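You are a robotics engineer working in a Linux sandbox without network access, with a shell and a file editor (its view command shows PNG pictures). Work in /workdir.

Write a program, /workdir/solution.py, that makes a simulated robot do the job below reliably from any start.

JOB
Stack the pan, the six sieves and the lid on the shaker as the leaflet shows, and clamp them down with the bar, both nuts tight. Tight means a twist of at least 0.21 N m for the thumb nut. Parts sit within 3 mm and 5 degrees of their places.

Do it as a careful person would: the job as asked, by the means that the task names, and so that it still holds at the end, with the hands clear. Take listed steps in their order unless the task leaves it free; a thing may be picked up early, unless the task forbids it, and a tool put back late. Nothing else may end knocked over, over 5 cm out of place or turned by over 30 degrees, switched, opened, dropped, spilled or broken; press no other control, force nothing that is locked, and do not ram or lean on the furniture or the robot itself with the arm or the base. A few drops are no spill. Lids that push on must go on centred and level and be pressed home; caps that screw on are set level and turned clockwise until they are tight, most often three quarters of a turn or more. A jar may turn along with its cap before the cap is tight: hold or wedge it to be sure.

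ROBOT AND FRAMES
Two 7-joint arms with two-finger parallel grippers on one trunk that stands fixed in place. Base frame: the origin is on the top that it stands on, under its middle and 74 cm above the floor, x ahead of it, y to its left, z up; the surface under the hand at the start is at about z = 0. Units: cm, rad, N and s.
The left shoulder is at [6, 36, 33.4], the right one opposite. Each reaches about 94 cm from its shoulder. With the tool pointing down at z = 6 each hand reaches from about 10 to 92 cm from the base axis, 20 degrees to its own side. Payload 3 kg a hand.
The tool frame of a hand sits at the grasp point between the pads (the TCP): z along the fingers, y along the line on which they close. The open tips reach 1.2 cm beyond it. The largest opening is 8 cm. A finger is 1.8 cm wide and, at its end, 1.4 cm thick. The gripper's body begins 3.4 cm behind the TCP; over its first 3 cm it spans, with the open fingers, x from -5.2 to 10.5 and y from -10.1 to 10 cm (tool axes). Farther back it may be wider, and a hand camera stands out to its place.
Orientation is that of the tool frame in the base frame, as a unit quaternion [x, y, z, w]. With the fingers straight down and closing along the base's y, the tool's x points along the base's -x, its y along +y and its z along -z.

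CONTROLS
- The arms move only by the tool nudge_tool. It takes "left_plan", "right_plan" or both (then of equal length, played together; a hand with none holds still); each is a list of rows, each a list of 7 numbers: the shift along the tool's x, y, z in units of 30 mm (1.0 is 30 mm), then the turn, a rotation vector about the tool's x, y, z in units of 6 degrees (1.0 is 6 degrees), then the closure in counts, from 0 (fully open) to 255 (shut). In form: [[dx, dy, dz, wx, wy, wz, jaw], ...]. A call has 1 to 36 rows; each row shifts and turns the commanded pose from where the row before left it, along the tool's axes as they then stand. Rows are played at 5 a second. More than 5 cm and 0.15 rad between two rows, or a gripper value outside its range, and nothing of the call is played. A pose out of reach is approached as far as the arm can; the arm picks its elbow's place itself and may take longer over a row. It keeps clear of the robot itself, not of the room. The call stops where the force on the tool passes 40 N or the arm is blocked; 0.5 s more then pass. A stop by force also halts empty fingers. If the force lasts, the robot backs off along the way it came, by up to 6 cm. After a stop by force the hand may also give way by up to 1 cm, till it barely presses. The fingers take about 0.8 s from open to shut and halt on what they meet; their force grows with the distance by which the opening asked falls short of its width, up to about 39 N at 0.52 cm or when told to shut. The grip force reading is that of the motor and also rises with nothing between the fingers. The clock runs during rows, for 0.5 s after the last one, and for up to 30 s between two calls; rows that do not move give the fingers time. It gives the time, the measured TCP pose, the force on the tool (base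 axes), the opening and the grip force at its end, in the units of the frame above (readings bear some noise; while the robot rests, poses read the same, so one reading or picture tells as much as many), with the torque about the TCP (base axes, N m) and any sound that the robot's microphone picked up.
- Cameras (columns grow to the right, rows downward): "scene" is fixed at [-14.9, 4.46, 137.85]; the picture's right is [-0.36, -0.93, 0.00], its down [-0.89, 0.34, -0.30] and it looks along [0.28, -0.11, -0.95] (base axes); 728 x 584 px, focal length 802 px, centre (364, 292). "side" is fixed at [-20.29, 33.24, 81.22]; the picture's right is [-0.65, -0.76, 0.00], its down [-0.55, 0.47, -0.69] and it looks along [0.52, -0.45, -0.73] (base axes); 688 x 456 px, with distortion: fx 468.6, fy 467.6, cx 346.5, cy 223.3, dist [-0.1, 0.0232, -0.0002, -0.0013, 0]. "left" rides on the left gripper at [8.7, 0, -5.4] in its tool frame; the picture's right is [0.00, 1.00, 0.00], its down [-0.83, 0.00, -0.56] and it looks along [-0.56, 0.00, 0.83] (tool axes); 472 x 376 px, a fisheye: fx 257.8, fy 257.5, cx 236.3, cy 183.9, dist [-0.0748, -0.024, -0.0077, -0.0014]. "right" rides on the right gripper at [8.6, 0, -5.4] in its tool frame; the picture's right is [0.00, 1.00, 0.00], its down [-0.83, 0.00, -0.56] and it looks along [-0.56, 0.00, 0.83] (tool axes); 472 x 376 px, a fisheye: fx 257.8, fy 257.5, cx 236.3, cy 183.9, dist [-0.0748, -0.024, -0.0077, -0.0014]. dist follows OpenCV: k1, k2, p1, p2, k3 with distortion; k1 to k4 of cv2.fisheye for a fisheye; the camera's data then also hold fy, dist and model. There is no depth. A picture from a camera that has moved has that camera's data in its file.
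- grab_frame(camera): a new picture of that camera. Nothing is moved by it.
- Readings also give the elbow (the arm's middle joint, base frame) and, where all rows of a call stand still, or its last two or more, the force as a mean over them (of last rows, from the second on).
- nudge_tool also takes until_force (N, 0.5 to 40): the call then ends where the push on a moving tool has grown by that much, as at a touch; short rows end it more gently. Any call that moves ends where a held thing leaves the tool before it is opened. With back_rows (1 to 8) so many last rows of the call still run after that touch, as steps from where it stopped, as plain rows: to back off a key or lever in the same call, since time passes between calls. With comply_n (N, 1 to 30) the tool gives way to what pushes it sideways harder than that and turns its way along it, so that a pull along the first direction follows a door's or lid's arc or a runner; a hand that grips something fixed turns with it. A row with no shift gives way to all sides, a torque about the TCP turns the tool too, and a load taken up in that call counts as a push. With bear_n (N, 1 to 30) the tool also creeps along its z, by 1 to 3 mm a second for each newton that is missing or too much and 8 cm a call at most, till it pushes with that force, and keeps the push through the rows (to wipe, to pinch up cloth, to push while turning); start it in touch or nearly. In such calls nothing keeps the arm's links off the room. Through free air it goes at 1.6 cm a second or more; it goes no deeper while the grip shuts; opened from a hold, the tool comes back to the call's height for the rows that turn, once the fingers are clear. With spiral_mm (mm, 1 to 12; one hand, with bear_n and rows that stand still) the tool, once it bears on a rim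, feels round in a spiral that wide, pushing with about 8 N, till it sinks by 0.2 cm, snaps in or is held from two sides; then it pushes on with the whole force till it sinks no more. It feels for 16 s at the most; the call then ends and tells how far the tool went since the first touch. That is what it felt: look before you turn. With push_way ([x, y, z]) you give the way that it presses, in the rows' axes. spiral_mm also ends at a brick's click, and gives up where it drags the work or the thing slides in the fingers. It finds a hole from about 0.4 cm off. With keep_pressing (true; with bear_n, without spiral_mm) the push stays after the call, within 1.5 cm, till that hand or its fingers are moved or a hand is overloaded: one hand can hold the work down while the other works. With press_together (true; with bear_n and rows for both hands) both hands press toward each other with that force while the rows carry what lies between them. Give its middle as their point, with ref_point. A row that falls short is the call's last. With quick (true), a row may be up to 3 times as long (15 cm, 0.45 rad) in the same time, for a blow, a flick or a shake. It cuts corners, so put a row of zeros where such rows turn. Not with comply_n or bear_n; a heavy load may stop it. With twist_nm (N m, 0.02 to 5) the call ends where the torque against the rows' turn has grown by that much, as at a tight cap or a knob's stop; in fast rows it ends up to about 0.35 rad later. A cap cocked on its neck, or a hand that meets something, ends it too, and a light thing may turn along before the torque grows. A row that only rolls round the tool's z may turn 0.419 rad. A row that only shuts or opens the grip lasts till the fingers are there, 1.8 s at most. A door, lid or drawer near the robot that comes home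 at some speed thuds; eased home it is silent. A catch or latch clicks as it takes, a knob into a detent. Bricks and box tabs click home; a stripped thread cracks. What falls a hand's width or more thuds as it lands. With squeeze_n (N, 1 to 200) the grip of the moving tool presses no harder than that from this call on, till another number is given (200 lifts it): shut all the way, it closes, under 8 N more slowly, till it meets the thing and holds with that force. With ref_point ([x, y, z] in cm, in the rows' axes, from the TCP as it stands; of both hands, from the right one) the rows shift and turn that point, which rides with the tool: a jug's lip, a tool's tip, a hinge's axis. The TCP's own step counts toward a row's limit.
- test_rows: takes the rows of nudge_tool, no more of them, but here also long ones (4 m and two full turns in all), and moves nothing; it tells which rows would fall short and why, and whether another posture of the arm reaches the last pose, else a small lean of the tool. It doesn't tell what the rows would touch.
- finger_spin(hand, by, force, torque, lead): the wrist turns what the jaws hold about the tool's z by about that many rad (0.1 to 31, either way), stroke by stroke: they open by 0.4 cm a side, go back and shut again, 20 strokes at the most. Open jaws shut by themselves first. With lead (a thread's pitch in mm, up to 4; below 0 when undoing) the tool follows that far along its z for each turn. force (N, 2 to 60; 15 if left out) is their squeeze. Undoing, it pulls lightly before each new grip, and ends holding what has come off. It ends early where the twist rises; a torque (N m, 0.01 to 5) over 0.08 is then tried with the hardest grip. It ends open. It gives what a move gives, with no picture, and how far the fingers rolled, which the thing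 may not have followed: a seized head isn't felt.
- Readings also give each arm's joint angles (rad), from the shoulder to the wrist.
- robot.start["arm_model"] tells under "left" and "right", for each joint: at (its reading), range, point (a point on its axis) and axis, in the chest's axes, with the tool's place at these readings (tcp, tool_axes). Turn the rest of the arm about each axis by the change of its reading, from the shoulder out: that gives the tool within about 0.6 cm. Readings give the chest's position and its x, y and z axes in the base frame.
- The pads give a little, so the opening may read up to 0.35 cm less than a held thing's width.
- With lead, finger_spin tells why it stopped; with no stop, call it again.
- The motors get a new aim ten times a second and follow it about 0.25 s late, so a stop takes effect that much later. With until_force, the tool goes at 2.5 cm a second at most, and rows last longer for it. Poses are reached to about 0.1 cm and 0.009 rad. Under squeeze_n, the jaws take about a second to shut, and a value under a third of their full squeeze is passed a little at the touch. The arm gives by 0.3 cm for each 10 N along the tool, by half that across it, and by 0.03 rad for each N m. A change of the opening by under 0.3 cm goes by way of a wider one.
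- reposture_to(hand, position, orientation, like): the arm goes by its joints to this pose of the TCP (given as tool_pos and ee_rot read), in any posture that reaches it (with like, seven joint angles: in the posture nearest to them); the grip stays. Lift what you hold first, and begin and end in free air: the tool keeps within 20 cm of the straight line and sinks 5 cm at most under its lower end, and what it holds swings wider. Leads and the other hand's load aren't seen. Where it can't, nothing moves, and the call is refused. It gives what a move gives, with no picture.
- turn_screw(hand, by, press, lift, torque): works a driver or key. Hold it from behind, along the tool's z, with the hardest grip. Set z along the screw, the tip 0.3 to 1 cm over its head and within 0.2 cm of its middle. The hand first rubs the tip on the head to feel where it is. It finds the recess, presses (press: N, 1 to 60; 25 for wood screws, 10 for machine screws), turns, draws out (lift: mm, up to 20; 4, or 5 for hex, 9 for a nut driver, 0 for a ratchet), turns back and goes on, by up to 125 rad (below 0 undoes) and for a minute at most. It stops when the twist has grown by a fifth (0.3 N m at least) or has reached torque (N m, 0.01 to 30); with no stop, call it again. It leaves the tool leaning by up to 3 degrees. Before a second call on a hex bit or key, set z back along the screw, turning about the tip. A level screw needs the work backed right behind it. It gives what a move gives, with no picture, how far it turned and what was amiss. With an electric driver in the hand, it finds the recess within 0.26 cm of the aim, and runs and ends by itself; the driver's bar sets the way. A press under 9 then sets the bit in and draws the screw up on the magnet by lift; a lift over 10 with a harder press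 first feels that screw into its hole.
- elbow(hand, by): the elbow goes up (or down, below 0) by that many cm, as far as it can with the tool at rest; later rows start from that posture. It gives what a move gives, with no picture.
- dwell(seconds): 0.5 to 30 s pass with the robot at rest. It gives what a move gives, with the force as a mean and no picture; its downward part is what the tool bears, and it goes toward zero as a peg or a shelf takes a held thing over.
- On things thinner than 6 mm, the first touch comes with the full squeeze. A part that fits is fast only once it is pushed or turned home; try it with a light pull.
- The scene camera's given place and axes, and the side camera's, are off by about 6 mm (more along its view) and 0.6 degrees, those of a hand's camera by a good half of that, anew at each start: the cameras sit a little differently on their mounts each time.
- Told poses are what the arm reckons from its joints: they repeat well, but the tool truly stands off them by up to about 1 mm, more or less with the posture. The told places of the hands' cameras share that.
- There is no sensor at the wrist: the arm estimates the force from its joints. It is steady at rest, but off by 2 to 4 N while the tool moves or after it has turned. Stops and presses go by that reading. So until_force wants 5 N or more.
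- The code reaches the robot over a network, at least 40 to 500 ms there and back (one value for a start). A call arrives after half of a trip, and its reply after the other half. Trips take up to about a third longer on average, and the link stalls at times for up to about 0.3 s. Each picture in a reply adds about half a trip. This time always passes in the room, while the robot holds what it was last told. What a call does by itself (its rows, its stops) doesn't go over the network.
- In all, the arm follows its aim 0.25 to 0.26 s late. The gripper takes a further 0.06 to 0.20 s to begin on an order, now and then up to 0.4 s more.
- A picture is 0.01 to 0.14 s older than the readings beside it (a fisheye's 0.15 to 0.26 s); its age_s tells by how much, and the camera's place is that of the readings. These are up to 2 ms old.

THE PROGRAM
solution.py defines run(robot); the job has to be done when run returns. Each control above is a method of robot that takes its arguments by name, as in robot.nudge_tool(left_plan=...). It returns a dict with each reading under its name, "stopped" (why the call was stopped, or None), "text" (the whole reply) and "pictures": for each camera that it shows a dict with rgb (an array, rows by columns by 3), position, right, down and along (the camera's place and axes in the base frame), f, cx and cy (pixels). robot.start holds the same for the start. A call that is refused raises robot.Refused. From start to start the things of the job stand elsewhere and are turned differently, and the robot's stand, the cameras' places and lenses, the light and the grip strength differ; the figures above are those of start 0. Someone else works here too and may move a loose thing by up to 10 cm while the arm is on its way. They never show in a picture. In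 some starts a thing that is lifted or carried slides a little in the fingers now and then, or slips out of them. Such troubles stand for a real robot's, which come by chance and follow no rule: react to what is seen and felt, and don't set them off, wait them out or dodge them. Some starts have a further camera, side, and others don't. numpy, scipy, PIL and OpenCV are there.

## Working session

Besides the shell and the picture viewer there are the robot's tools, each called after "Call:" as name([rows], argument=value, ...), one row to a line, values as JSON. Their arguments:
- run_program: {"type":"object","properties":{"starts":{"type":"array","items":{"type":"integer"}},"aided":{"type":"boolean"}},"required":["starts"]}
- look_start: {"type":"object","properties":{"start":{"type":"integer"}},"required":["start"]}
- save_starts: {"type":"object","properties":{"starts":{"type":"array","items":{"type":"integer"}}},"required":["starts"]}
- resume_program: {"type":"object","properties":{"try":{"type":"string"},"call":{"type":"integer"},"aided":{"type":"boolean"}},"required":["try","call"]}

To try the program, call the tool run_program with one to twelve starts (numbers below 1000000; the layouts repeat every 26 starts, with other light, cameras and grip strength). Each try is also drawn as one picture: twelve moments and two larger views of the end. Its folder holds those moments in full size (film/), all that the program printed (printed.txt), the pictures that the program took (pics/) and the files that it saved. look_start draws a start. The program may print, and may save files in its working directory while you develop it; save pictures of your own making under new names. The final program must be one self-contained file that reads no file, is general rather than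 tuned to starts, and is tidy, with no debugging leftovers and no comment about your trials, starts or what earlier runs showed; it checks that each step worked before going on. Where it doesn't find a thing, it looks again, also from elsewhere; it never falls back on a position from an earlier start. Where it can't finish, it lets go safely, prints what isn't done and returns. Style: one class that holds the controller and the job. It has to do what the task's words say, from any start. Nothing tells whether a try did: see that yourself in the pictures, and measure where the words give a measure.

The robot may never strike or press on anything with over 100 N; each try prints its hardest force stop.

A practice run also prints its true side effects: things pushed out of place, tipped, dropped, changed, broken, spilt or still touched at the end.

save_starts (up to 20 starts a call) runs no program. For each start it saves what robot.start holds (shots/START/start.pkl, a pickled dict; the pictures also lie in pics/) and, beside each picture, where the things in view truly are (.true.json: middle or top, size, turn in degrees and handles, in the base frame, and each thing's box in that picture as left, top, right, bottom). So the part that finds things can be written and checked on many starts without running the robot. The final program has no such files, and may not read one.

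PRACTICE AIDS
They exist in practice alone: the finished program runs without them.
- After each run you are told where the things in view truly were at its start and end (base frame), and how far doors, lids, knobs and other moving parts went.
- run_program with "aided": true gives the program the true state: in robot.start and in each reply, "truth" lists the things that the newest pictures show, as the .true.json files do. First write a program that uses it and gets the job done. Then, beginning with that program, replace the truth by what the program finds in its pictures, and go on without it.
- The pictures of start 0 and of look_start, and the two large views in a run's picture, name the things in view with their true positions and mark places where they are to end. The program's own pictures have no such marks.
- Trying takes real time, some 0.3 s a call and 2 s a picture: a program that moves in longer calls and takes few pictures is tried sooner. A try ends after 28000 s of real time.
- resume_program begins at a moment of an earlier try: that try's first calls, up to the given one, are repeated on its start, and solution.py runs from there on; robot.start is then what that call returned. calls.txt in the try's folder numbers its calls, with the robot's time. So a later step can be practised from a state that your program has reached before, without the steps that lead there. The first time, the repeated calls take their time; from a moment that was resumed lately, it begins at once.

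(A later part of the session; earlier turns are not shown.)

```bash
cd /workdir/runs/024_start15; awk '$1>=383 && $1<=402 || $1>=433 && $1<=437 || /NUT|WRING|AIM nut|REACH seat/' moves.txt | tail -42 | cut -c1-330; cd ..; grep -h finge 024_start{22,8,7,0}/moves.txt | cut -c1-200
```

```text
REACH seat ('left', array([31.01, 46.47, 15.81]), 'lean', None, None, array([ 0.  ,  0.  , 15.19]), np.float64(4.6)) cpu 0.0
REACH seat ('left', array([31.03, 46.47, 17.78]), 'lean', None, None, array([ 0.  ,  0.  , 13.22]), np.float64(3.8)) cpu 0.0
REACH seat ('left', array([31.05, 46.43, 19.79]), 'lean', None, None, array([ 0.  ,  0.  , 11.21]), np.float64(4.8)) cpu 0.0
REACH seat ('left', array([31.  , 46.47, 22.67]), 'lean', None, None, array([0.  , 0.  , 8.33]), np.float64(1.2)) cpu 0.1
REACH seat ('left', array([31.01, 48.53, 22.46]), 'lean', None, None, array([0.  , 0.  , 8.54]), np.float64(2.5)) cpu 0.0
REACH seat ('left', array([30.99, 52.65, 24.47]), 'lean', None, None, array([0.  , 0.  , 6.53]), np.float64(2.7)) cpu 0.1
AIM nut [31.   52.67 22.9 ] [0. 0. 0.]
383 nudge l [31.23, 52.36, 23.84] w 2.83 F [-28.1, 21.7, -2.4] t788 dt0.7  ['left hand out of reach, approached as far as the arm can: row 1 (row 1: joint 2, 7 at its end (1 is at the shoulder); short by 0.1 cm and 0.105 rad)']
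384 nudge l [31.26, 52.33, 23.85] w 2.83 F [-29.9, 23.1, -5.6] t788 dt0.7  ['left hand out of reach, approached as far as the arm can: row 1 (row 1: joint 2, 7 at its end (1 is at the shoulder); short by 0.1 cm and 0.105 rad)']
385 nudge l [31.33, 52.24, 23.87] w 2.87 F [-25.9, 23.4, -4.8] t789 dt0.8  ['left hand out of reach, approached as far as the arm can: row 1 (row 1: joint 2, 7 at its end (1 is at the shoulder); short by 0.1 cm and 0.105 rad)']
386 nudge l [31.36, 52.21, 23.9] w 4.23 F [-2.9, -1.7, -0.4] t790 dt1.3  
387 nudge l [31.63, 51.86, 24.1] w 4.23 F [-1.4, -2.9, 0.7] t791 dt0.8  
WRING 0.0066666666666666645
388 nudge l [31.64, 51.88, 24.09] w 2.83 F [-1.6, -1.6, 2.2] t792 dt1.3  
389 nudge l [31.64, 51.85, 24.09] w 2.83 F [-4.9, 3.7, 0.9] t793 dt0.8  
390 nudge l [31.64, 51.85, 24.09] w 2.83 F [-7.6, 3.5, 2.7] t794 dt0.7  
391 nudge l [31.64, 51.84, 24.09] w 2.83 F [-9.1, 7.2, 1.8] t795 dt0.8  ['left hand out of reach, approached as far as the arm can: row 1 (row 1: joint 2, 7 at its end (1 is at the shoulder); short by 0.1 cm and 0.07 rad)']
392 nudge l [31.65, 51.83, 24.08] w 2.83 F [-14.4, 12.7, 2.0] t796 dt0.7  ['left hand out of reach, approached as far as the arm can: row 1 (row 1: joint 2, 7 at its end (1 is at the shoulder); short by 0.2 cm and 0.087 rad)']
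393 nudge l [31.65, 51.81, 24.08] w 2.83 F [-18.0, 13.0, 2.2] t796 dt0.7  ['left hand out of reach, approached as far as the arm can: row 1 (row 1: joint 2, 7 at its end (1 is at the shoulder); short by 0.1 cm and 0.105 rad)']
394 nudge l [31.66, 51.81, 24.07] w 2.83 F [-22.0, 15.7, 0.4] t797 dt0.8  ['left hand out of reach, approached as far as the arm can: row 1 (row 1: joint 2, 7 at its end (1 is at the shoulder); short by 0.2 cm and 0.087 rad)']
395 nudge l [31.67, 51.77, 24.07] w 2.83 F [-21.0, 18.1, 0.6] t798 dt0.7  ['left hand out of reach, approached as far as the arm can: row 1 (row 1: joint 2, 7 at its end (1 is at the shoulder); short by 0.1 cm and 0.105 rad)']
396 nudge l [31.68, 51.77, 24.06] w 2.83 F [-25.3, 18.3, 0.9] t798 dt0.8  ['left hand out of reach, approached as far as the arm can: row 1 (row 1: joint 2, 7 at its end (1 is at the shoulder); short by 0.1 cm and 0.087 rad)']
397 nudge l [31.68, 51.76, 24.06] w 2.83 F [-24.9, 19.3, -2.7] t799 dt0.7  ['left hand out of reach, approached as far as the arm can: row 1 (row 1: joint 2, 7 at its end (1 is at the shoulder); short by 0.1 cm and 0.105 rad)']
398 nudge l [32.35, 50.77, 24.24] w 0.0 F [1.2, -7.3, 0.4] t800 dt0.8  ['left hand out of reach, approached as far as the arm can: row 1 (row 1: joint 2, 7 at its end (1 is at the shoulder); short by 0.1 cm and 0.122 rad)']
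399 nudge l [32.35, 50.76, 24.24] w 0.0 F [-2.1, -2.8, 1.3] t801 dt0.7 stopped in row 1 (left hand): the held thing left the tool; the commanded pose is now the  ['left hand out of reach, approached as far as the arm can: row 1 (row 1: joint 2, 7 at its end (1 is at the shoulder); short by 0.3 cm and 0.105 rad)']
400 nudge l [32.35, 50.76, 24.23] w 0.0 F [-2.9, -2.7, 1.5] t801 dt0.7  ['left hand out of reach, approached as far as the arm can: row 1 (row 1: joint 2, 7 at its end (1 is at the shoulder); short by 0.3 cm and 0.105 rad)']
401 nudge l [32.41, 50.71, 24.23] w 0.0 F [-3.1, -1.8, 2.0] t802 dt0.8  ['left hand out of reach, approached as far as the arm can: row 1 (row 1: joint 2, 7 at its end (1 is at the shoulder); short by 0.3 cm and 0.105 rad)']
402 nudge l [32.4, 50.71, 24.23] w 0.0 F [-3.5, -1.7, 2.0] t803 dt0.7  ['left hand out of reach, approached as far as the arm can: row 1 (row 1: joint 2, 7 at its end (1 is at the shoulder); short by 0.3 cm and 0.105 rad)']
WRING 0.26
WRING 0.35333333333333333
433 nudge l [31.7, 51.78, 24.14] w 2.83 F [-24.0, 21.2, -2.0] t828 dt0.7  ['left hand out of reach, approached as far as the arm can: row 1 (row 1: joint 2, 7 at its end (1 is at the shoulder); short by 0.1 cm and 0.105 rad)']
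434 nudge l [32.3, 50.71, 24.31] w 0.0 F [2.9, -10.4, 1.0] t829 dt0.8  ['left hand out of reach, approached as far as the arm can: row 1 (row 1: joint 2, 7 at its end (1 is at the shoulder); short by 0.1 cm and 0.122 rad)']
435 nudge l [32.29, 50.69, 24.31] w 0.0 F [-1.6, -3.9, 0.4] t830 dt0.7 stopped in row 1 (left hand): the held thing left the tool; the commanded pose is now the  ['left hand out of reach, approached as far as the arm can: row 1 (row 1: joint 2, 7 at its end (1 is at the shoulder); short by 0.3 cm and 0.105 rad)']
436 nudge l [32.31, 50.7, 24.31] w 0.0 F [-1.2, -3.5, 0.3] t830 dt0.8  ['left hand out of reach, approached as far as the arm can: row 1 (row 1: joint 2, 7 at its end (1 is at the shoulder); short by 0.3 cm and 0.105 rad)']
437 nudge l [32.3, 50.61, 24.33] w 0.0 F [-2.9, -3.1, 2.1] t831 dt0.7  ['left hand out of reach, approached as far as the arm can: row 1 (row 1: joint 2, 7 at its end (1 is at the shoulder); short by 0.3 cm and 0.105 rad)']
WRING 0.30666666666666664
!! NUT True [20, 16, 2] [0.01, 0.26, 0.35, 0.31]
REACH seat ('left', array([30.98, 40.27, 24.46]), 'lean', None, None, array([0.  , 0.  , 6.54]), np.float64(4.9)) cpu 0.0
AIM nut [31.04 40.27 22.9 ] [0. 0. 0.]
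WRING 0.55
WRING 0.5766666666666667
!! NUT True [20, 16, 8] [0.55, 0.58]
358 finge r [25.92, 37.74, 24.29] w 4.48 F [-0.3, -0.2, -0.7] t723 dt63.3  ['fingers rolled: 17.104', 'strokes: 6']
359 finge r [25.95, 37.85, 24.06] w 4.46 F [-2.9, 0.2, -2.2] t784 dt61.5  ['fingers rolled: 15.708', 'strokes: 6']
360 finge r [26.05, 37.66, 24.03] w 4.5 F [-1.2, 3.3, -0.6] t829 dt44.4 the twist at the wrist rose to the torque asked for ['fingers rolled: 5.428', 'strokes: 5', 'stopped: the twist at the wrist ros
419 finge r [26.02, 25.27, 24.18] w 4.54 F [-3.0, -3.0, -2.2] t964 dt63.4  ['fingers rolled: 17.104', 'strokes: 6']
420 finge r [26.03, 25.29, 23.77] w 4.61 F [-1.8, -4.3, -1.3] t1027 dt62.7  ['fingers rolled: 15.708', 'strokes: 6']
421 finge r [26.06, 25.29, 23.64] w 4.46 F [-0.2, -1.5, -0.9] t1071 dt44.1 the twist at the wrist rose to the torque asked for ['fingers rolled: 4.974', 'strokes: 5', 'stopped: the twist at the wrist 
289 finge r [31.0, 12.69, 24.08] w 4.55 F [0.1, 3.1, 3.1] t522 dt64.3  ['fingers rolled: 18.5', 'strokes: 7']
290 finge r [31.01, 12.69, 23.62] w 4.51 F [0.2, 4.3, 2.4] t584 dt62.0  ['fingers rolled: 15.708', 'strokes: 6']
291 finge r [30.96, 12.66, 23.64] w 4.58 F [0.2, 0.6, 2.1] t635 dt50.4 the twist at the wrist rose to the torque asked for ['fingers rolled: 7.819', 'strokes: 5', 'stopped: the twist at the wrist rose
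422 finge r [31.0, 0.3, 23.99] w 4.48 F [-0.9, 5.0, 4.4] t828 dt64.3  ['fingers rolled: 19.373', 'strokes: 7']
423 finge r [30.99, 0.31, 23.51] w 4.48 F [-0.3, 3.6, 2.2] t890 dt62.1  ['fingers rolled: 15.708', 'strokes: 6']
424 finge r [30.95, 0.32, 23.56] w 4.48 F [0.2, 3.1, 0.8] t954 dt63.1  ['fingers rolled: 11.362', 'strokes: 6']
425 finge r [30.99, 0.32, 23.56] w 4.48 F [-0.5, 0.4, 0.5] t978 dt24.7 the twist at the wrist rose to the torque asked for ['fingers rolled: 1.239', 'strokes: 3', 'stopped: the twist at the wrist rose
259 finge r [30.95, 12.71, 24.11] w 4.54 F [1.1, 2.0, -4.7] t521 dt66.5  ['fingers rolled: 17.279', 'strokes: 7']
260 finge r [30.98, 12.69, 23.69] w 4.6 F [1.1, 2.1, -4.1] t588 dt66.4  ['fingers rolled: 15.533', 'strokes: 6']
261 finge r [30.98, 12.71, 23.57] w 4.46 F [0.5, -0.7, 2.3] t638 dt50.3 the twist at the wrist rose to the torque asked for ['fingers rolled: 6.807', 'strokes: 5', 'stopped: the twist at the wrist ros
319 finge r [30.99, 0.29, 24.06] w 4.56 F [0.3, 1.6, -5.7] t772 dt66.8  ['fingers rolled: 17.453', 'strokes: 7']
320 finge r [31.0, 0.3, 23.71] w 4.54 F [0.7, 2.9, -6.4] t840 dt67.4  ['fingers rolled: 16.406', 'strokes: 6']
321 finge r [30.95, 0.33, 23.53] w 4.56 F [1.3, 3.4, -6.3] t899 dt59.2 the twist at the wrist rose to the torque asked for ['fingers rolled: 5.341', 'strokes: 7', 'stopped: the twist at the wrist rose
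307 finge l [31.02, -2.33, 24.09] w 4.47 F [-0.3, 1.0, -1.9] t602 dt65.8  ['fingers rolled: 17.802', 'strokes: 7']
308 finge l [31.01, -2.34, 23.7] w 4.47 F [0.2, 0.4, -0.2] t665 dt63.3  ['fingers rolled: 15.708', 'strokes: 6']
309 finge l [31.01, -2.28, 23.51] w 4.47 F [0.1, 0.5, -1.7] t701 dt35.8 the twist at the wrist rose to the torque asked for ['fingers rolled: 4.52', 'strokes: 4', 'stopped: the twist at the wrist rose
376 finge l [31.0, -14.73, 23.99] w 4.5 F [0.8, 0.7, 0.1] t842 dt66.7  ['fingers rolled: 19.199', 'strokes: 7']
377 finge l [31.02, -14.69, 23.61] w 4.47 F [0.8, 0.8, 0.4] t907 dt64.4  ['fingers rolled: 16.232', 'strokes: 6']
378 finge l [31.02, -14.69, 23.5] w 4.5 F [-1.4, 0.7, 0.5] t932 dt25.5 the twist at the wrist rose to the torque asked for ['fingers rolled: 2.356', 'strokes: 3', 'stopped: the twist at the wrist rose
```

View /workdir/runs/024_start15/film.png

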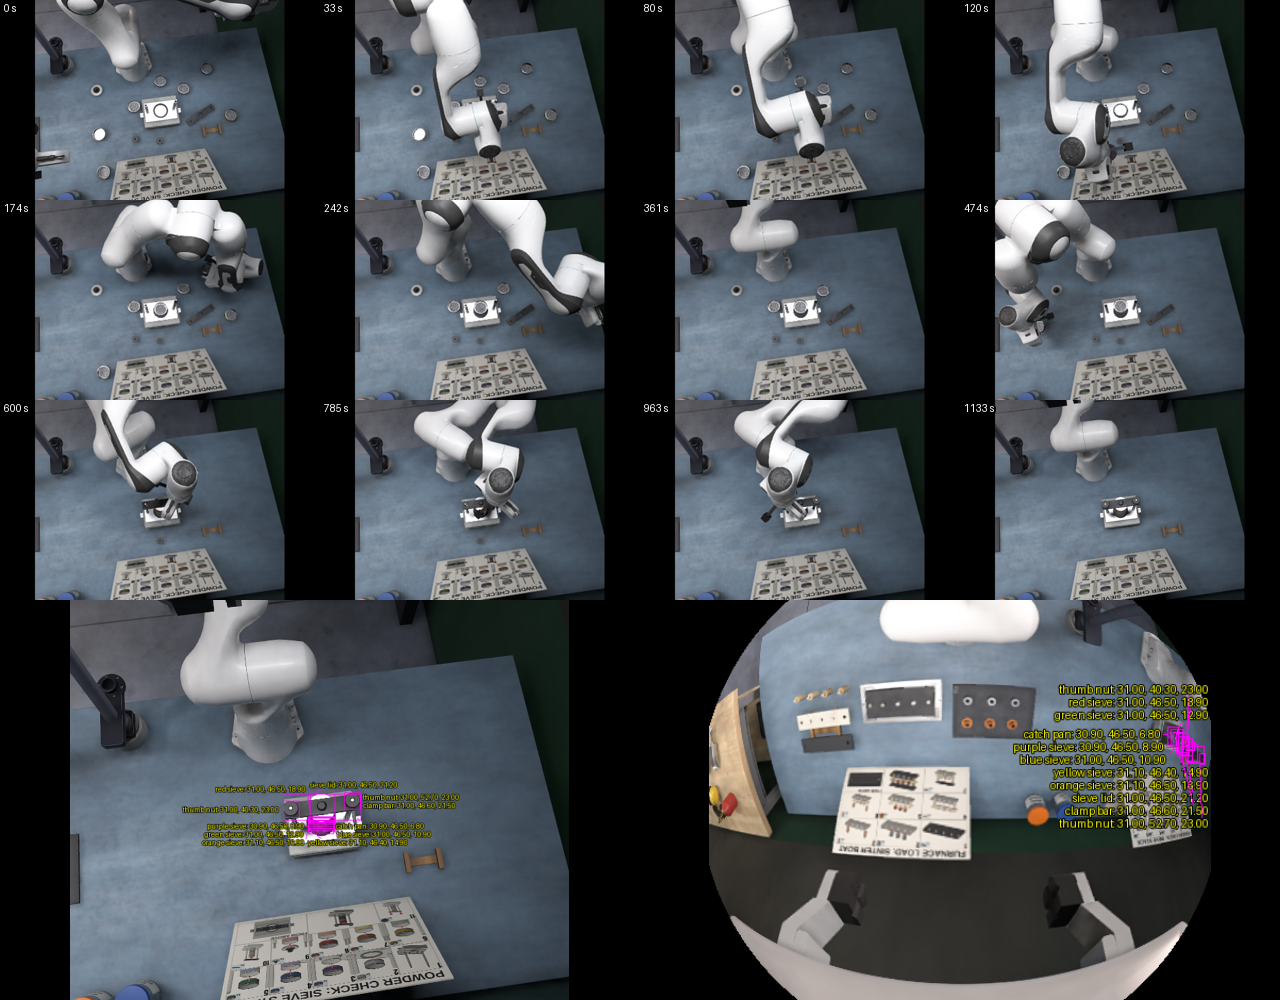

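```bash
cd /workdir; ls; wc -l src/*; cat mk.sh; cat src/b_things.py src/m_ctl.py
```

```text
dev
mk.sh
mont.py
pics
runs
shots
solution.py
src
start0
truth.py
v
  184 src/a_arm.py
  118 src/b_things.py
  103 src/c_see.py
  178 src/d_fit.py
  135 src/e_spot.py
  215 src/m_ctl.py
   97 src/n_plan.py
  150 src/o_look.py
  244 src/p_job.py
 1424 total
#!/bin/bash
cd /workdir; cat src/[a-y]_*.py > solution.py
for f in "$@"; do cat dev/$f.py >> solution.py; done
python -c "import ast;ast.parse(open('/workdir/solution.py').read())"

# ---------------------------------------------------------------- the things

DISC_RADIUS = 2.95
RING_INNER, RING_OUTER, RING_TOP = 2.78, 3.44, 5.9
PLATE_HALF, PLATE_TOP = (4.7, 7.7), 5.55
BOX_HALF, BOX_TOP = (7.0, 8.5), 4.5
STUD_SPAN, STUD_TOP = 6.2, 24.0
BAR_HALF = np.array([7.7, 1.6, 0.6])
LEAFLET_LEAN = 0.63
HOVER = 31.0

# For each shape: its radius and height, its width where it is gripped, the height of the grip and the opening for it.
SHAPES = {
    "pan": dict(radius=2.95, height=2.7, width=5.9, grip=2.9, opening=7.7),
    "sieve": dict(radius=2.95, height=2.5, width=5.85, grip=2.1, opening=7.7),
    "lid": dict(radius=2.95, height=3.2, width=1.8, grip=2.8, opening=4.5),
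    "nut": dict(radius=1.5, height=1.8, width=3.0, grip=1.6, opening=4.8),
    "bar": dict(radius=7.9, height=1.2, width=3.2, grip=1.45, opening=4.4),
    "rest": dict(radius=5.2, height=1.4),
    "tin": dict(radius=3.9, height=9.0),
}
LEANING_GRIP = {"pan": 2.3, "lid": 3.1}
SIEVES = ("purple", "blue", "green", "yellow", "orange", "red")
SEAT = dict(zip(("pan",) + SIEVES + ("lid", "bar", "nut"), (5.5, 7.7, 9.7, 11.7, 13.7, 15.7, 17.7, 19.6, 20.95, 22.9)))

# Leans (degrees), shifts along the thing and rolls (degrees) of grips: those that can seat it, and those that can lift it.
ANY_LEAN = (0, -7, 7, -15, 11, 15, -22, 22, -30, 30, -37, -45, -55)
GRIPS = {
    "disc": (((0, -45), (0,), (0,)), (ANY_LEAN, (0,), (0,))),
    "nut": (((0,), (0,), (0,)), (ANY_LEAN, (0,), (0,))),
    "bar": (((0, -15, 15), (0, 2, -2), (0,)), ((0, -15, 15, -30, 30, -45), np.linspace(-6.4, 6.4, 9), (0, -9, 9))),
}
GRIP_LINES = ((28, 0, 0), (16, 0, 0), (14, 10, 0), (14, -10, 0), (8, 0, 0), (9, 9, 0.4), (9, -9, -0.4))
AWKWARD = 7.5

# What is put on the shaker, in order: its name and its offset along the line of the rods.
STEPS = [(name, 0.0) for name in ("pan", *SIEVES, "lid", "bar")] + [("nut", STUD_SPAN), ("nut", -STUD_SPAN)]
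# How far over its seat a part is clear of all that it could land on, and the level shifts that feel for the seat.
CLEAR = {"bar": 3.7, "nut": 1.8}
FEELERS = [(0, 0, 0)] + [radius * rot_z(angle)[:, 0] for radius, angles in ((0.2, (0, 180, 90, 270)), (0.38, range(45, 360, 90)))
                         for angle in np.radians(angles)]
SQUEEZE = 30
# A nut's pitch (mm), the least turn that runs it down, the height at which it is home, and the twist (N m) that is tight.
NUT_PITCH, NUT_RUN, NUT_HOME, TIGHT = 1.25, 25.0, 22.1, 0.21


def shape_of(name):
    return "sieve" if name in SIEVES else name


def held_as(shape, lean=0.0, shift=0.0):
    """A load: where a thing is in the tool's frame when the tool grips it leaning and shifted along its x."""
    axes = tool_axes(0.0, lean).T
    height = LEANING_GRIP.get(shape, SHAPES[shape]["grip"]) if lean else SHAPES[shape]["grip"]
    return dict(shape=shape, at=-axes @ [shift, 0, height], axes=axes, lean=lean, shift=shift)


def tool_for(load, at, axes):
    """The tool's pose that has the load at this pose."""
    tool = axes @ load["axes"].T
    return at - tool @ load["at"], tool


def grip_pose(thing, grip):
    """The tool's pose for gripping a thing; a grip that is rolled sideways stands a little higher."""
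    at = thing["at"] + 2.2 * abs(grip["roll"]) * UP
    return tool_for(grip["load"], at, thing["axes"] @ rot_z(grip["spin"]) @ rot_vec([grip["roll"], 0, 0]))


def thing_solids(thing):
    """A thing's place is that of the middle of its underside."""
    shape, at, axes = SHAPES[thing["shape"]], thing["at"], thing["axes"]
    middle = at + axes[:, 2] * shape["height"] / 2
    if thing["shape"] == "bar":
        return [solid(middle, BAR_HALF, 0.0, axes)]
    if thing["shape"] == "rest":
        blocks = [solid(middle + x * axes[:, 0], (0.6, 2.5, 0.7), 0.0, axes) for x in (4, -4)]
        return blocks + [solid(at, (4, 1, 0.5), 0.0, axes)]
    if thing["shape"] == "tin":
        return [solid(at, (0, 0, shape["height"] - 2), shape["radius"])]
    return [solid(middle - 0.3 * UP, rounding=shape["radius"])]


def load_balls(load):
    """Balls that cover a held thing, whose place is given in the tool's frame."""
    shape = SHAPES[load["shape"]]
    middle = load["at"] + load["axes"][:, 2] * shape["height"] / 2
    if load["shape"] == "bar":
        return np.array([np.r_[middle + x * load["axes"][:, 0], 1.8] for x in np.linspace(-6.3, 6.3, 6)])
    return np.array([np.r_[middle, shape["radius"]]])


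def shaker_solids(shaker):
    axes = rot_z(shaker[2])
    rods = [solid(np.r_[shaker[:2], 14] + s * STUD_SPAN * axes[:, 1], (0, 0, STUD_TOP - 14.4), 0.5) for s in (1, -1)]
    return rods + [solid(np.r_[shaker[:2], 0], (*BOX_HALF, BOX_TOP), 0.0, axes),
                   solid(np.r_[shaker[:2], 0], (*PLATE_HALF, PLATE_TOP), 0.0, axes),
                   solid(np.r_[shaker[:2], 0], (1.0, 10.0, 0.8), 0.0, axes)]


def room_solids(shaker):
    """The walls behind and to the left of the bench that the shaker is bolted to, and the next workplace on it."""
    x, y = shaker[:2]
    return [solid((x + 139, 0, 0), (100, 300, 300)), solid((0, y + 158, 0), (300, 100, 300)),
            solid((x + 35, y - 103, 0), (50, 50, 10)), solid((x + 68, y - 125, 0), (50, 50, 28))]


def pole_solids():
    """The robot's camera pole with its foot and clamp."""
    return [solid((0, 0, 1), rounding=5.8), solid((0, 0, 5), rounding=4.0), solid((-2, 0, 9.3), (8.7, 2.4, 0.5), 0.5),
            solid((-9.5, 0, 60), (0, 0, 50), 2.5, rot_y(-0.149))]


def leaflet_solid(foot, yaw):
    """The leaflet, which leans back from the middle of its foot."""
    axes = rot_z(yaw) @ rot_y(LEAFLET_LEAN)
    return solid(np.r_[foot, 0] + axes @ [10, 0, 16.4], (10, 21, 16.4), 1.0, axes)

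class Stuck(Exception):
    """The job can't go on."""


class SieveStacker:
    """Drives the two arms and does the job."""

    def __init__(self, robot):
        self.robot = robot
        self.state = robot.start
        self.aim = {hand: self.pose(hand) for hand in HANDS}
        self.opening = {hand: 8.0 for hand in HANDS}
        self.held = {hand: None for hand in HANDS}
        self.things = []
        self.fixtures = pole_solids()
        self.mounts = {camera: np.zeros(6) for camera in (*HANDS, "scene")}
        self.shaker = None
        self.shaker_for = {}
        self.failed = []
        self.placed = []
        self.seats = {}
        self.working = None
        self.trail = {hand: [] for hand in HANDS}

    # ------------------------------------------------------------ readings

    def joints(self, hand):
        return np.array(self.state[hand + "_joint angles"], float)

    def pose(self, hand):
        return (np.array(self.state[hand + "_tool_pos"], float),
                Rotation.from_quat(self.state[hand + "_ee_rot"]).as_matrix())

    def width(self, hand):
        return self.state[hand + "_width"]

    # ------------------------------------------------------------ free room

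    def obstacles(self, ignore=None, loose=True):
        """What the arms keep off, as solids; ignore is a thing, or "stack"."""
        solids = self.fixtures + [s for thing in self.things if loose and thing is not ignore for s in thing_solids(thing)]
        if self.placed and ignore != "stack":
            top = max(SEAT[name] for name in self.placed) + 3
            half = (1.5, STUD_SPAN if "bar" in self.placed else 1.5, top - 1.3)
            solids.append(solid(np.r_[self.shaker[:2], 0], half, 1.3, rot_z(self.shaker[2])))
        return solids

    def tool_balls(self, hand):
        """The hand, its fingers and what they hold."""
        load = self.held[hand]
        return np.r_[hand_balls(SHAPES[load["shape"]]["width"]), load_balls(load)] if load else hand_balls(self.opening[hand])

    def clearance(self, hand, q, solids, tool_balls, other_q=PARKED):
        """The room to spare in each of the postures q (..., 7); below zero the arm comes too near something."""
        centres, radii, link = arm_balls(hand, q, tool_balls)
        fingers = np.arange(len(link)) >= len(link) - len(tool_balls) + len(HAND_BALLS)
        room = np.minimum(distance(centres, solids), np.where(fingers, np.inf, centres[..., 2]))
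        room -= radii + np.where(fingers, FINGER_GAP, np.take(LINK_GAP, link))
        others, other_radii, other_link = arm_balls(OTHER[hand], other_q, hand_balls(8))
        far, near = link >= 5, link < 2
        return np.minimum.reduce([
            room[..., link > 0].min(-1),
            ball_gaps(centres, radii, others, other_radii + np.where(other_link < 2, SELF_GAP, 4)),
            ball_gaps(centres[..., far, :], radii[far], centres[..., near, :], radii[near] + SELF_GAP),
            ball_gaps(centres[..., link >= 3, :], radii[link >= 3], FOOT_BALLS[:, :3], FOOT_BALLS[:, 3])])

    def approaches(self, goals, solids, tool_balls, lines=((0, 0, 0),)):
        """Ways to come in a straight line to one of the goals, roughly the best first.

        A goal is a dict with hand, point, axes and cost. A way adds the shift (back) and the turn to where that
        line begins, and the posture (top) there. Each of the lines to try is a rise, a level shift square to
        the jaws and a change of the lean.
        """
        choices = []
        balls = np.array([goal["point"] + tool_balls[:, :3] @ goal["axes"].T for goal in goals]).reshape(-1, len(tool_balls), 3)
        off_feet = ball_gaps(balls, tool_balls[:, 3], FOOT_BALLS[:, :3], FOOT_BALLS[:, 3]) > 0
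        for goal, room in zip(goals, (distance(balls, solids) - tool_balls[:, 3]).min(1) * off_feet):
            if room > FINGER_GAP:
                q = postures(goal["hand"], goal["point"], goal["axes"])
                q = q[np.argsort(strain(q))[:60:3]]
                setbacks = sum(2 * (abs(q - top).max(1) < 1.0) for hand, top in self.failed if hand == goal["hand"])
                choices += [(cost, goal, row) for cost, row in zip(strain(q) + goal["cost"] + 2 / (0.3 + room) + setbacks, q)]
        choices.sort(key=lambda choice: choice[0])
        for first in range(0, min(len(choices), 1800), 60):
            ways = []
            for hand in HANDS:
                batch = [choice for choice in choices[first:first + 60] if choice[1]["hand"] == hand]
                q = np.reshape([choice[2] for choice in batch], (-1, 7))
                left = np.flatnonzero(self.clearance(hand, q, solids, tool_balls) > 0)
                for rank, (rise, aside, lean) in enumerate(lines):
                    if not len(left):
                        break
                    jaws = np.array([batch[k][1]["axes"][:, 1] for k in left])
                    back, turn = rise * UP + aside * np.cross(jaws, UP), -lean * jaws
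                    path = follow(hand, q[left], back, turn, steps=int(np.linalg.norm(back[0]) / 2.5) + 1)
                    room = self.clearance(hand, path, solids, tool_balls).min(0)
                    good = (room > 0) & within_limits(path).all(0) & within_limits(path[-1], at_rest=True)
                    for k in np.flatnonzero(good):
                        cost, goal, _ = batch[left[k]]
                        cost += (strain(path[:, k]).max() / 2 + 0.2 * rank + 0.3 / (0.5 + room[k])
                                 + 0.05 * abs(path[-1, k] - self.joints(hand)).sum())
                        ways.append(dict(goal, back=back[k], turn=turn[k], top=path[-1, k], cost=cost))
                    left = left[~good]
            yield from sorted(ways, key=lambda way: way["cost"])

    def line_is_free(self, hand, point, axes, ignore=None):
        start, start_axes = self.aim[hand]
        path = follow(hand, self.joints(hand)[None], point - start, turn_between(start_axes, axes))
        room = self.clearance(hand, path, self.obstacles(ignore), hand_balls(self.opening[hand] or self.width(hand)))
        return room.min() > -0.25

    def route(self, hand, goal, ceiling):
        """Postures that lead the arm to the goal along free straight lines in its joints, or None.

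        A load is carried no higher than the ceiling.
        """
        solids, tool_balls = self.obstacles(), self.tool_balls(hand)
        nodes = ends = np.array([self.joints(hand), goal])

        def room(q):
            return self.clearance(hand, q, solids, tool_balls, self.joints(OTHER[hand]))

        def upright(q):
            tcp, axes = tool_pose(hand, q)
            return (axes[..., 2, 2] < -0.2) & (tcp[..., 2] < ceiling) if self.held[hand] else axes[..., 2, 2] < 0.5

        end_room, end_tcp = np.minimum(room(ends) - 0.2, ROUTE_GAP), tool_pose(hand, ends)[0]
        vias = [[swing, lean, 0, bend, 0, np.pi - lean - bend + tip, ends[:, 6].mean()]
                for swing in np.linspace(-1.5, 1.5, 7) for lean, bend, tip in ((-0.2, 1.9, 0), (0.3, 1.3, 0), (-0.8, 2.1, 0.3))]
        for shift in ((0, 0, 12), (10, 0, 10), (8, 8, 8), (8, -8, 8)):
            vias += list(follow(hand, ends, shift, steps=3)[-1])
        vias, tested, chance = np.array(vias + self.trail[hand][-6:]), {}, np.random.default_rng(len(self.failed))
        for spread in (0.25, 0.4, 0.6, 0.6):
            nodes = np.r_[nodes, vias[within_limits(vias, at_rest=True) & upright(vias) & (room(vias) > ROUTE_GAP)][:50]]
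            lengths = np.linalg.norm((nodes[:, None] - nodes) * [1, 1, 1, 1, 0.5, 0.5, 0.1], axis=2) + 0.5
            for _ in range(50):
                for (a, b), free in tested.items():
                    lengths[a, b] = lengths[b, a] = lengths[a, b] * free
                reach, before = dijkstra(lengths, indices=1, return_predecessors=True)
                if np.isinf(reach[0]):
                    break
                stops = [0]
                while stops[-1] != 1:
                    stops.append(before[stops[-1]])
                for a, b in zip(stops, stops[1:]):
                    if (a, b) not in tested:
                        path = np.linspace(nodes[a], nodes[b], int(abs(nodes[a] - nodes[b]).max() / 0.06) + 2)
                        away = np.linalg.norm(tool_pose(hand, path)[0][:, None] - end_tcp, axis=2)
                        spare = np.minimum((end_room + np.maximum(away - 10, 0) / 10).min(1), ROUTE_GAP)
                        tested[a, b] = upright(path[1:]).all() and (room(path) > spare).all()
                    if not tested[a, b]:
                        break
                else:
                    return nodes[stops[1:]]
            share = np.clip(chance.uniform(-0.5, 1.5, (400, 1)), 0, 1)
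            vias = ends[0] + share * (ends[1] - ends[0]) + chance.normal(0, spread, (400, 7))
        return None

    # ------------------------------------------------------------ moves

    def take_reply(self, hand, reply):
        self.state = reply
        if self.held[hand] and ("left the tool" in (reply["stopped"] or "") or self.width(hand) < 0.5):
            print(f"The {self.held[hand]['shape']} slipped out of the {hand} hand.")
            self.held[hand] = None

    def nudge(self, hand, rows, **options):
        jaw = 255 if self.opening[hand] == 0 else round(255 * (1 - self.opening[hand] / 8))
        plan = [[float(v) for v in row] + [jaw] for row in rows]
        self.take_reply(hand, self.robot.nudge_tool(**{hand + "_plan": plan}, **options))

    def slide(self, hand, point, axes=None, step=3.5, **options):
        """Moves the tool in a straight line; tells whether it got there."""
        start, start_axes = self.aim[hand]
        axes = start_axes if axes is None else axes
        shift, turn = point - start, turn_between(start_axes, axes)
        count = int(min(35, max(np.linalg.norm(shift) / step, np.linalg.norm(turn) / 0.12))) + 1
        passed = rot_vec(np.outer(np.arange(count) / count, turn)) @ start_axes
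        self.nudge(hand, np.c_[shift @ passed / 3, turn @ passed / np.radians(6)] / count, **options)
        now, now_axes = self.pose(hand)
        there = (not self.state["stopped"] and np.linalg.norm(now - point) < 0.6
                 and np.linalg.norm(turn_between(now_axes, axes)) < 0.05)
        self.aim[hand] = (np.array(point, float), axes) if there else (now, now_axes)
        return there

    def set_opening(self, hand, opening, **options):
        self.opening[hand] = opening
        self.nudge(hand, np.zeros((1, 6)), **options)

    def swing(self, hand, q, halvings=2):
        """Moves the arm by its joints to a posture close by, in shorter steps where the robot refuses."""
        point, axes = tool_pose(hand, q)
        try:
            self.take_reply(hand, self.robot.reposture_to(hand=hand, position=point.tolist(), like=q.tolist(),
                                                          orientation=Rotation.from_matrix(axes).as_quat().tolist()))
        except self.robot.Refused:
            return halvings > 0 and all(self.swing(hand, stop, halvings - 1) for stop in ((self.joints(hand) + q) / 2, q))
        there = not self.state["stopped"] and np.linalg.norm(self.pose(hand)[0] - point) < 0.6
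        self.aim[hand] = (point, axes) if there else self.pose(hand)
        return there and abs(self.joints(hand) - q).max() < 0.45

    def travel(self, hand, goal):
        """Takes the arm through free air to a posture; tells whether it got there."""
        stops = self.route(hand, goal, 42) if self.held[hand] else None
        if stops is None:
            stops = self.route(hand, goal, np.inf)
        for stop in () if stops is None else stops:
            start = self.joints(hand)
            self.trail[hand].append(start)
            count = int((abs(stop - start) / [1.1, 1.1, 1.1, 1.1, 1.4, 1.4, 3.0]).max()) + 1
            if not all(self.swing(hand, q) for q in np.linspace(start, stop, count + 1)[1:]):
                return False
        return stops is not None
```

```bash
cd /workdir; cat src/p_job.py
```

```text
    # ------------------------------------------------------------ picking up and setting down

    def examine(self, hand, thing):
        """Measures a thing from close by; tells whether it is there, and what it was taken for."""
        name, view = thing["name"], self.look(hand)
        if not self.knows(thing) or thing["name"] != name:
            return False
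        fit = fit_bar(view, thing) if name == "bar" else fit_level(view, thing, 0.6)
        if fit["match"] < 0.3:
            self.forget(thing)
            return False
        thing.update(at=fit["at"], axes=fit["axes"])
        return True

    def grip(self, hand, thing, way):
        """From close above a thing: goes down and shuts the fingers on it; tells whether they hold it properly."""
        point, axes = grip_pose(thing, way)
        self.slide(hand, *back_along(way, point, axes, 3.5))
        if not self.slide(hand, point, axes, step=0.5, until_force=10):
            return False
        self.set_opening(hand, 0, squeeze_n=SQUEEZE)
        if abs(self.width(hand) + 0.1 - SHAPES[thing["shape"]]["width"]) > 0.4:
            self.set_opening(hand, SHAPES[thing["shape"]]["opening"])
            return False
        tcp, axes = self.pose(hand)
        self.held[hand] = dict(way["load"], at=(thing["at"] - tcp) @ axes * [1, 0, 1], thing=thing)
        return True

    def take(self, thing, way):
        """From the top of a way: looks at the thing, grips it and lifts it; tells whether the hand then holds it."""
        hand, name = way["hand"], thing["name"]
        top = self.aim[hand]
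        self.working, self.opening[hand] = hand, SHAPES[thing["shape"]]["opening"]

        def in_reach(back):
            point, axes = grip_pose(thing, way)
            return (self.knows(thing) and thing["name"] == name and np.linalg.norm(point - way["point"]) < 3
                    and np.linalg.norm(turn_between(axes, way["axes"])) < 0.3
                    and self.line_is_free(hand, *back_along(way, point, axes, back), thing))

        if np.linalg.norm(way["back"]) > 10:
            self.look(hand)
        if in_reach(7):
            low = back_along(way, *grip_pose(thing, way), 7)
            if self.slide(hand, *low) and self.examine(hand, thing) and in_reach(0):
                if self.grip(hand, thing, way):
                    self.forget(thing)
                else:
                    self.failed.append((hand, way["top"]))
                self.slide(hand, *back_along(way, *grip_pose(thing, way), 7), step=2)
            self.slide(hand, *top)
        return self.held[hand] is not None

    def check_load(self, hand, view):
        self.held[hand].update(fit_load(view, self.held[hand], *self.pose(hand)))

    def let_go(self, hand, opening):
        self.held[hand] = None
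        self.set_opening(hand, opening)

    def set_aside(self, hand, name=None, offset=0.0):
        """Sets the load down on a free spot of the bench."""
        for _ in range(4):
            load = self.held[hand]
            way = load and self.reach(chain(self.spot_ways(hand, name, offset), self.spot_ways(hand)))
            if not way:
                continue
            self.check_load(hand, self.look(hand))
            point, axes = tool_for(load, way["at"], rot_z(way["yaw"]))
            if distance(way["at"] + 2 * UP, self.obstacles()) < SHAPES[load["shape"]]["radius"] + 1:
                continue
            top = self.aim[hand]
            self.slide(hand, point + 4.5 * UP, axes)
            self.slide(hand, point + 1.2 * UP, step=0.5, until_force=10)
            self.slide(hand, point - 0.8 * UP, step=0.15, until_force=8)
            if self.held[hand]:
                self.let_go(hand, SHAPES[load["shape"]]["opening"])
                self.things.append(dict(load["thing"], **way["thing"], shifted=True, misses=0))
            self.slide(hand, *top)

    def fetch(self, name, offset):
        """Picks a part up so that it can go on to its seat, shifting it first where needed; returns the hand."""
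        for _ in range(12):
            thing = self.find(name)
            way = self.reach(self.pick_ways(thing, name, offset))
            if not way or not self.take(thing, way):
                thing["misses"] = thing.get("misses", 0) + (1 if way else 3)
            elif way["direct"]:
                return way["hand"]
            else:
                self.set_aside(way["hand"], name, offset)
        raise Stuck(f"the {name} could not be picked up")

    # ------------------------------------------------------------ seating

    def aim_at_seat(self, hand, name, offset, view):
        """The seat's place: between the shaker's axis and the middle of what lies below, where that shows."""
        at = self.seat_place(hand, name, offset)
        if name in ("bar", "nut") or self.held[hand]["lean"]:
            return at
        below = as_shaker(self.shaker_for.get(hand, self.shaker))
        if self.placed:
            below = dict(shape=shape_of(self.placed[-1]), at=self.seat_place(hand, self.placed[-1]), axes=np.eye(3))
        fit = fit_level(view, below, 0.3)
        return at + (fit["match"] > 0.4) * (fit["at"] - at) * [0.6, 0.6, 0]

    def feel_for_seat(self, hand, point, clear):
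        """Lowers the load till it touches, and where that is too high, round about; tells whether it sank home."""
        heights = []

        def touch(shift):
            self.slide(hand, point + shift + clear * UP, step=1.0)
            if self.held[hand]:
                self.slide(hand, point + shift - UP, step=0.15, until_force=8)
            return self.pose(hand)[0][2] - point[2]

        for shift in FEELERS:
            heights.append(touch(shift))
            if not self.held[hand]:
                return False
            if heights[-1] < max(0.16, max(heights) - 0.3):
                return True
            clear = max(heights) + 0.6
            self.slide(hand, point + shift + clear * UP)
            if np.ptp(heights) > 0.3:
                break
        touch(FEELERS[np.argmin(heights) if np.ptp(heights) > 0.3 else 0])
        return False

    def inspect_seat(self, hand, name, at, yaw):
        """From above a seat: the part as it lies there, or None, and how far off it is; up to 1 is good."""
        view = self.picture(hand)
        part = dict(shape=shape_of(name), at=at, axes=rot_z(yaw * (name == "bar")))
        lifts = twist_grid(np.eye(6)[:3], (1.2, 0.15), (1.2, 0.15), (0.6, 0.3)) + [0, 0, 0.6, 0, 0, 0]
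        fits = [fit_pose(view, guess, np.diag([0.2, 0.2, 0.15, 0.04, 0.04, 0.02]))
                for guess in (fit_level(view, part, 0.3), search_pose(view, part, lifts))]
        fit = fits[1] if fits[1]["match"] > fits[0]["match"] + 0.05 else fits[0]
        if fit["match"] < 0.3:
            return None, np.inf
        off, tilt = fit["at"] - at, np.arccos(min(fit["axes"][2, 2], 1))
        return fit, max(np.hypot(*off[:2]) / 0.35, off[2] / 0.25, tilt / 0.055)

    def seat(self, hand, name, offset):
        """Takes the load to the shaker and seats it; tells whether it sits right, or else is to be fetched anew."""
        load = self.held[hand]
        way = self.reach(self.seat_ways(hand, name, load, offset))
        if not way:
            return False
        top, over, clear = self.aim[hand], way["point"] + min(7, way["back"][2]) * UP, CLEAR.get(name, 1.3)
        for attempt in range(4):
            at, sank, fast = self.seat_place(hand, name, offset), False, False
            self.slide(hand, over)
            if self.held[hand]:
                view = self.picture(hand)
                self.check_load(hand, view)
                at = self.aim_at_seat(hand, name, offset, view)
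                point, axes = tool_for(self.held[hand], at, rot_z(way["yaw"]))
                self.slide(hand, point + clear * UP, axes)
                sank = self.feel_for_seat(hand, point, clear)
            if name == "nut" and self.held[hand]:
                fast = self.screw_down(hand, *tool_for(held_as(name), at * [1, 1, 0] + NUT_HOME * UP, rot_z(way["yaw"])))
            self.let_go(hand, SHAPES[load["shape"]]["width"] + 1.2)
            self.slide(hand, self.aim[hand][0] * [1, 1, 0] + over * UP, step=1.5)
            self.slide(hand, over, way["axes"])
            part, fault = self.inspect_seat(hand, name, at, way["yaw"])
            seated = fast if name == "nut" else fault < (1.7 if sank else 1.0)
            if seated or part is None:
                self.slide(hand, *top)
                return seated
            again = dict(way, load=held_as(load["shape"], load["lean"], load["shift"]), roll=0, spin=way["yaw"])
            if attempt == 3 or not self.grip(hand, dict(load["thing"], at=part["at"], axes=np.eye(3)), again):
                break
            self.slide(hand, self.aim[hand][0] + (clear + 0.5) * UP, step=0.3, until_force=15)
            if self.state["stopped"] and self.held[hand]:
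                self.let_go(hand, SHAPES[load["shape"]]["width"] + 1.2)
                break
        self.slide(hand, self.aim[hand][0] * [1, 1, 0] + over * UP)
        self.slide(hand, *top)
        raise Stuck(f"the {name} lies askew on the shaker")

    # ------------------------------------------------------------ the nuts

    def spin(self, hand, by, **options):
        self.state = self.robot.finger_spin(hand=hand, by=by, force=15, lead=np.sign(by) * NUT_PITCH, **options)
        self.aim[hand], self.opening[hand], self.held[hand] = self.pose(hand), self.width(hand), None
        return abs(self.state["fingers rolled"])

    def screw_down(self, hand, point, axes):
        """Runs a nut down to where the tool is at this pose, and tightens it; one that jams early is turned back off."""
        turned = 0.0
        while turned < 3 * NUT_RUN:
            turned += max(self.spin(hand, 20, torque=0.3), 1.0)
            if "rose to the torque" in (self.state["stopped"] or ""):
                break
        if turned < NUT_RUN:
            self.spin(hand, -turned - 4)
            return False
        self.slide(hand, self.aim[hand][0] * [1, 1, 0] + point * UP, axes)
        twists = [0.0]
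        while len(twists) < 9 and min(twists[-2:]) < 1.25 * TIGHT:
            twists.append(self.wring(hand))
        if min(twists[-2:]) < TIGHT and turned < 3 * NUT_RUN:
            raise Stuck(f"a nut holds only {twists[-1]:.2f} N m")
        return min(twists[-2:]) >= TIGHT

    def wring(self, hand):
        """Turns a nut with the hardest grip till the pads ride over its facets; returns the twist that it withstood."""
        point, axes = self.aim[hand]
        self.set_opening(hand, 0, squeeze_n=200)
        twists = []
        for angle in np.radians(np.arange(3, 46, 3)):
            self.slide(hand, point, axes @ rot_z(angle))
            twists.append(self.state[hand + "_moment"][2])
        self.set_opening(hand, SHAPES["nut"]["width"] + 1.2)
        self.slide(hand, point, axes)
        return np.convolve(twists, np.ones(3) / 3, "valid").max()

    # ------------------------------------------------------------ the job

    def install(self, name, offset):
        for _ in range(6):
            hand = self.fetch(name, offset)
            if self.seat(hand, name, offset):
                self.placed.append(name)
                return
            self.set_aside(hand, name, offset)
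        raise Stuck(f"the {name} could not be brought to its seat")

    def run(self):
        try:
            self.locate_shaker()
            for name, offset in STEPS:
                self.install(name, offset)
            print("The stack is built and clamped.")
        except (Stuck, self.robot.Refused) as trouble:
            print(f"Stopped: {trouble}. Not done: {', '.join(name for name, _ in STEPS[len(self.placed):])}.")
        for hand in HANDS:
            self.set_aside(hand)
            self.park(hand)


def run(robot):
    SieveStacker(robot).run()
```

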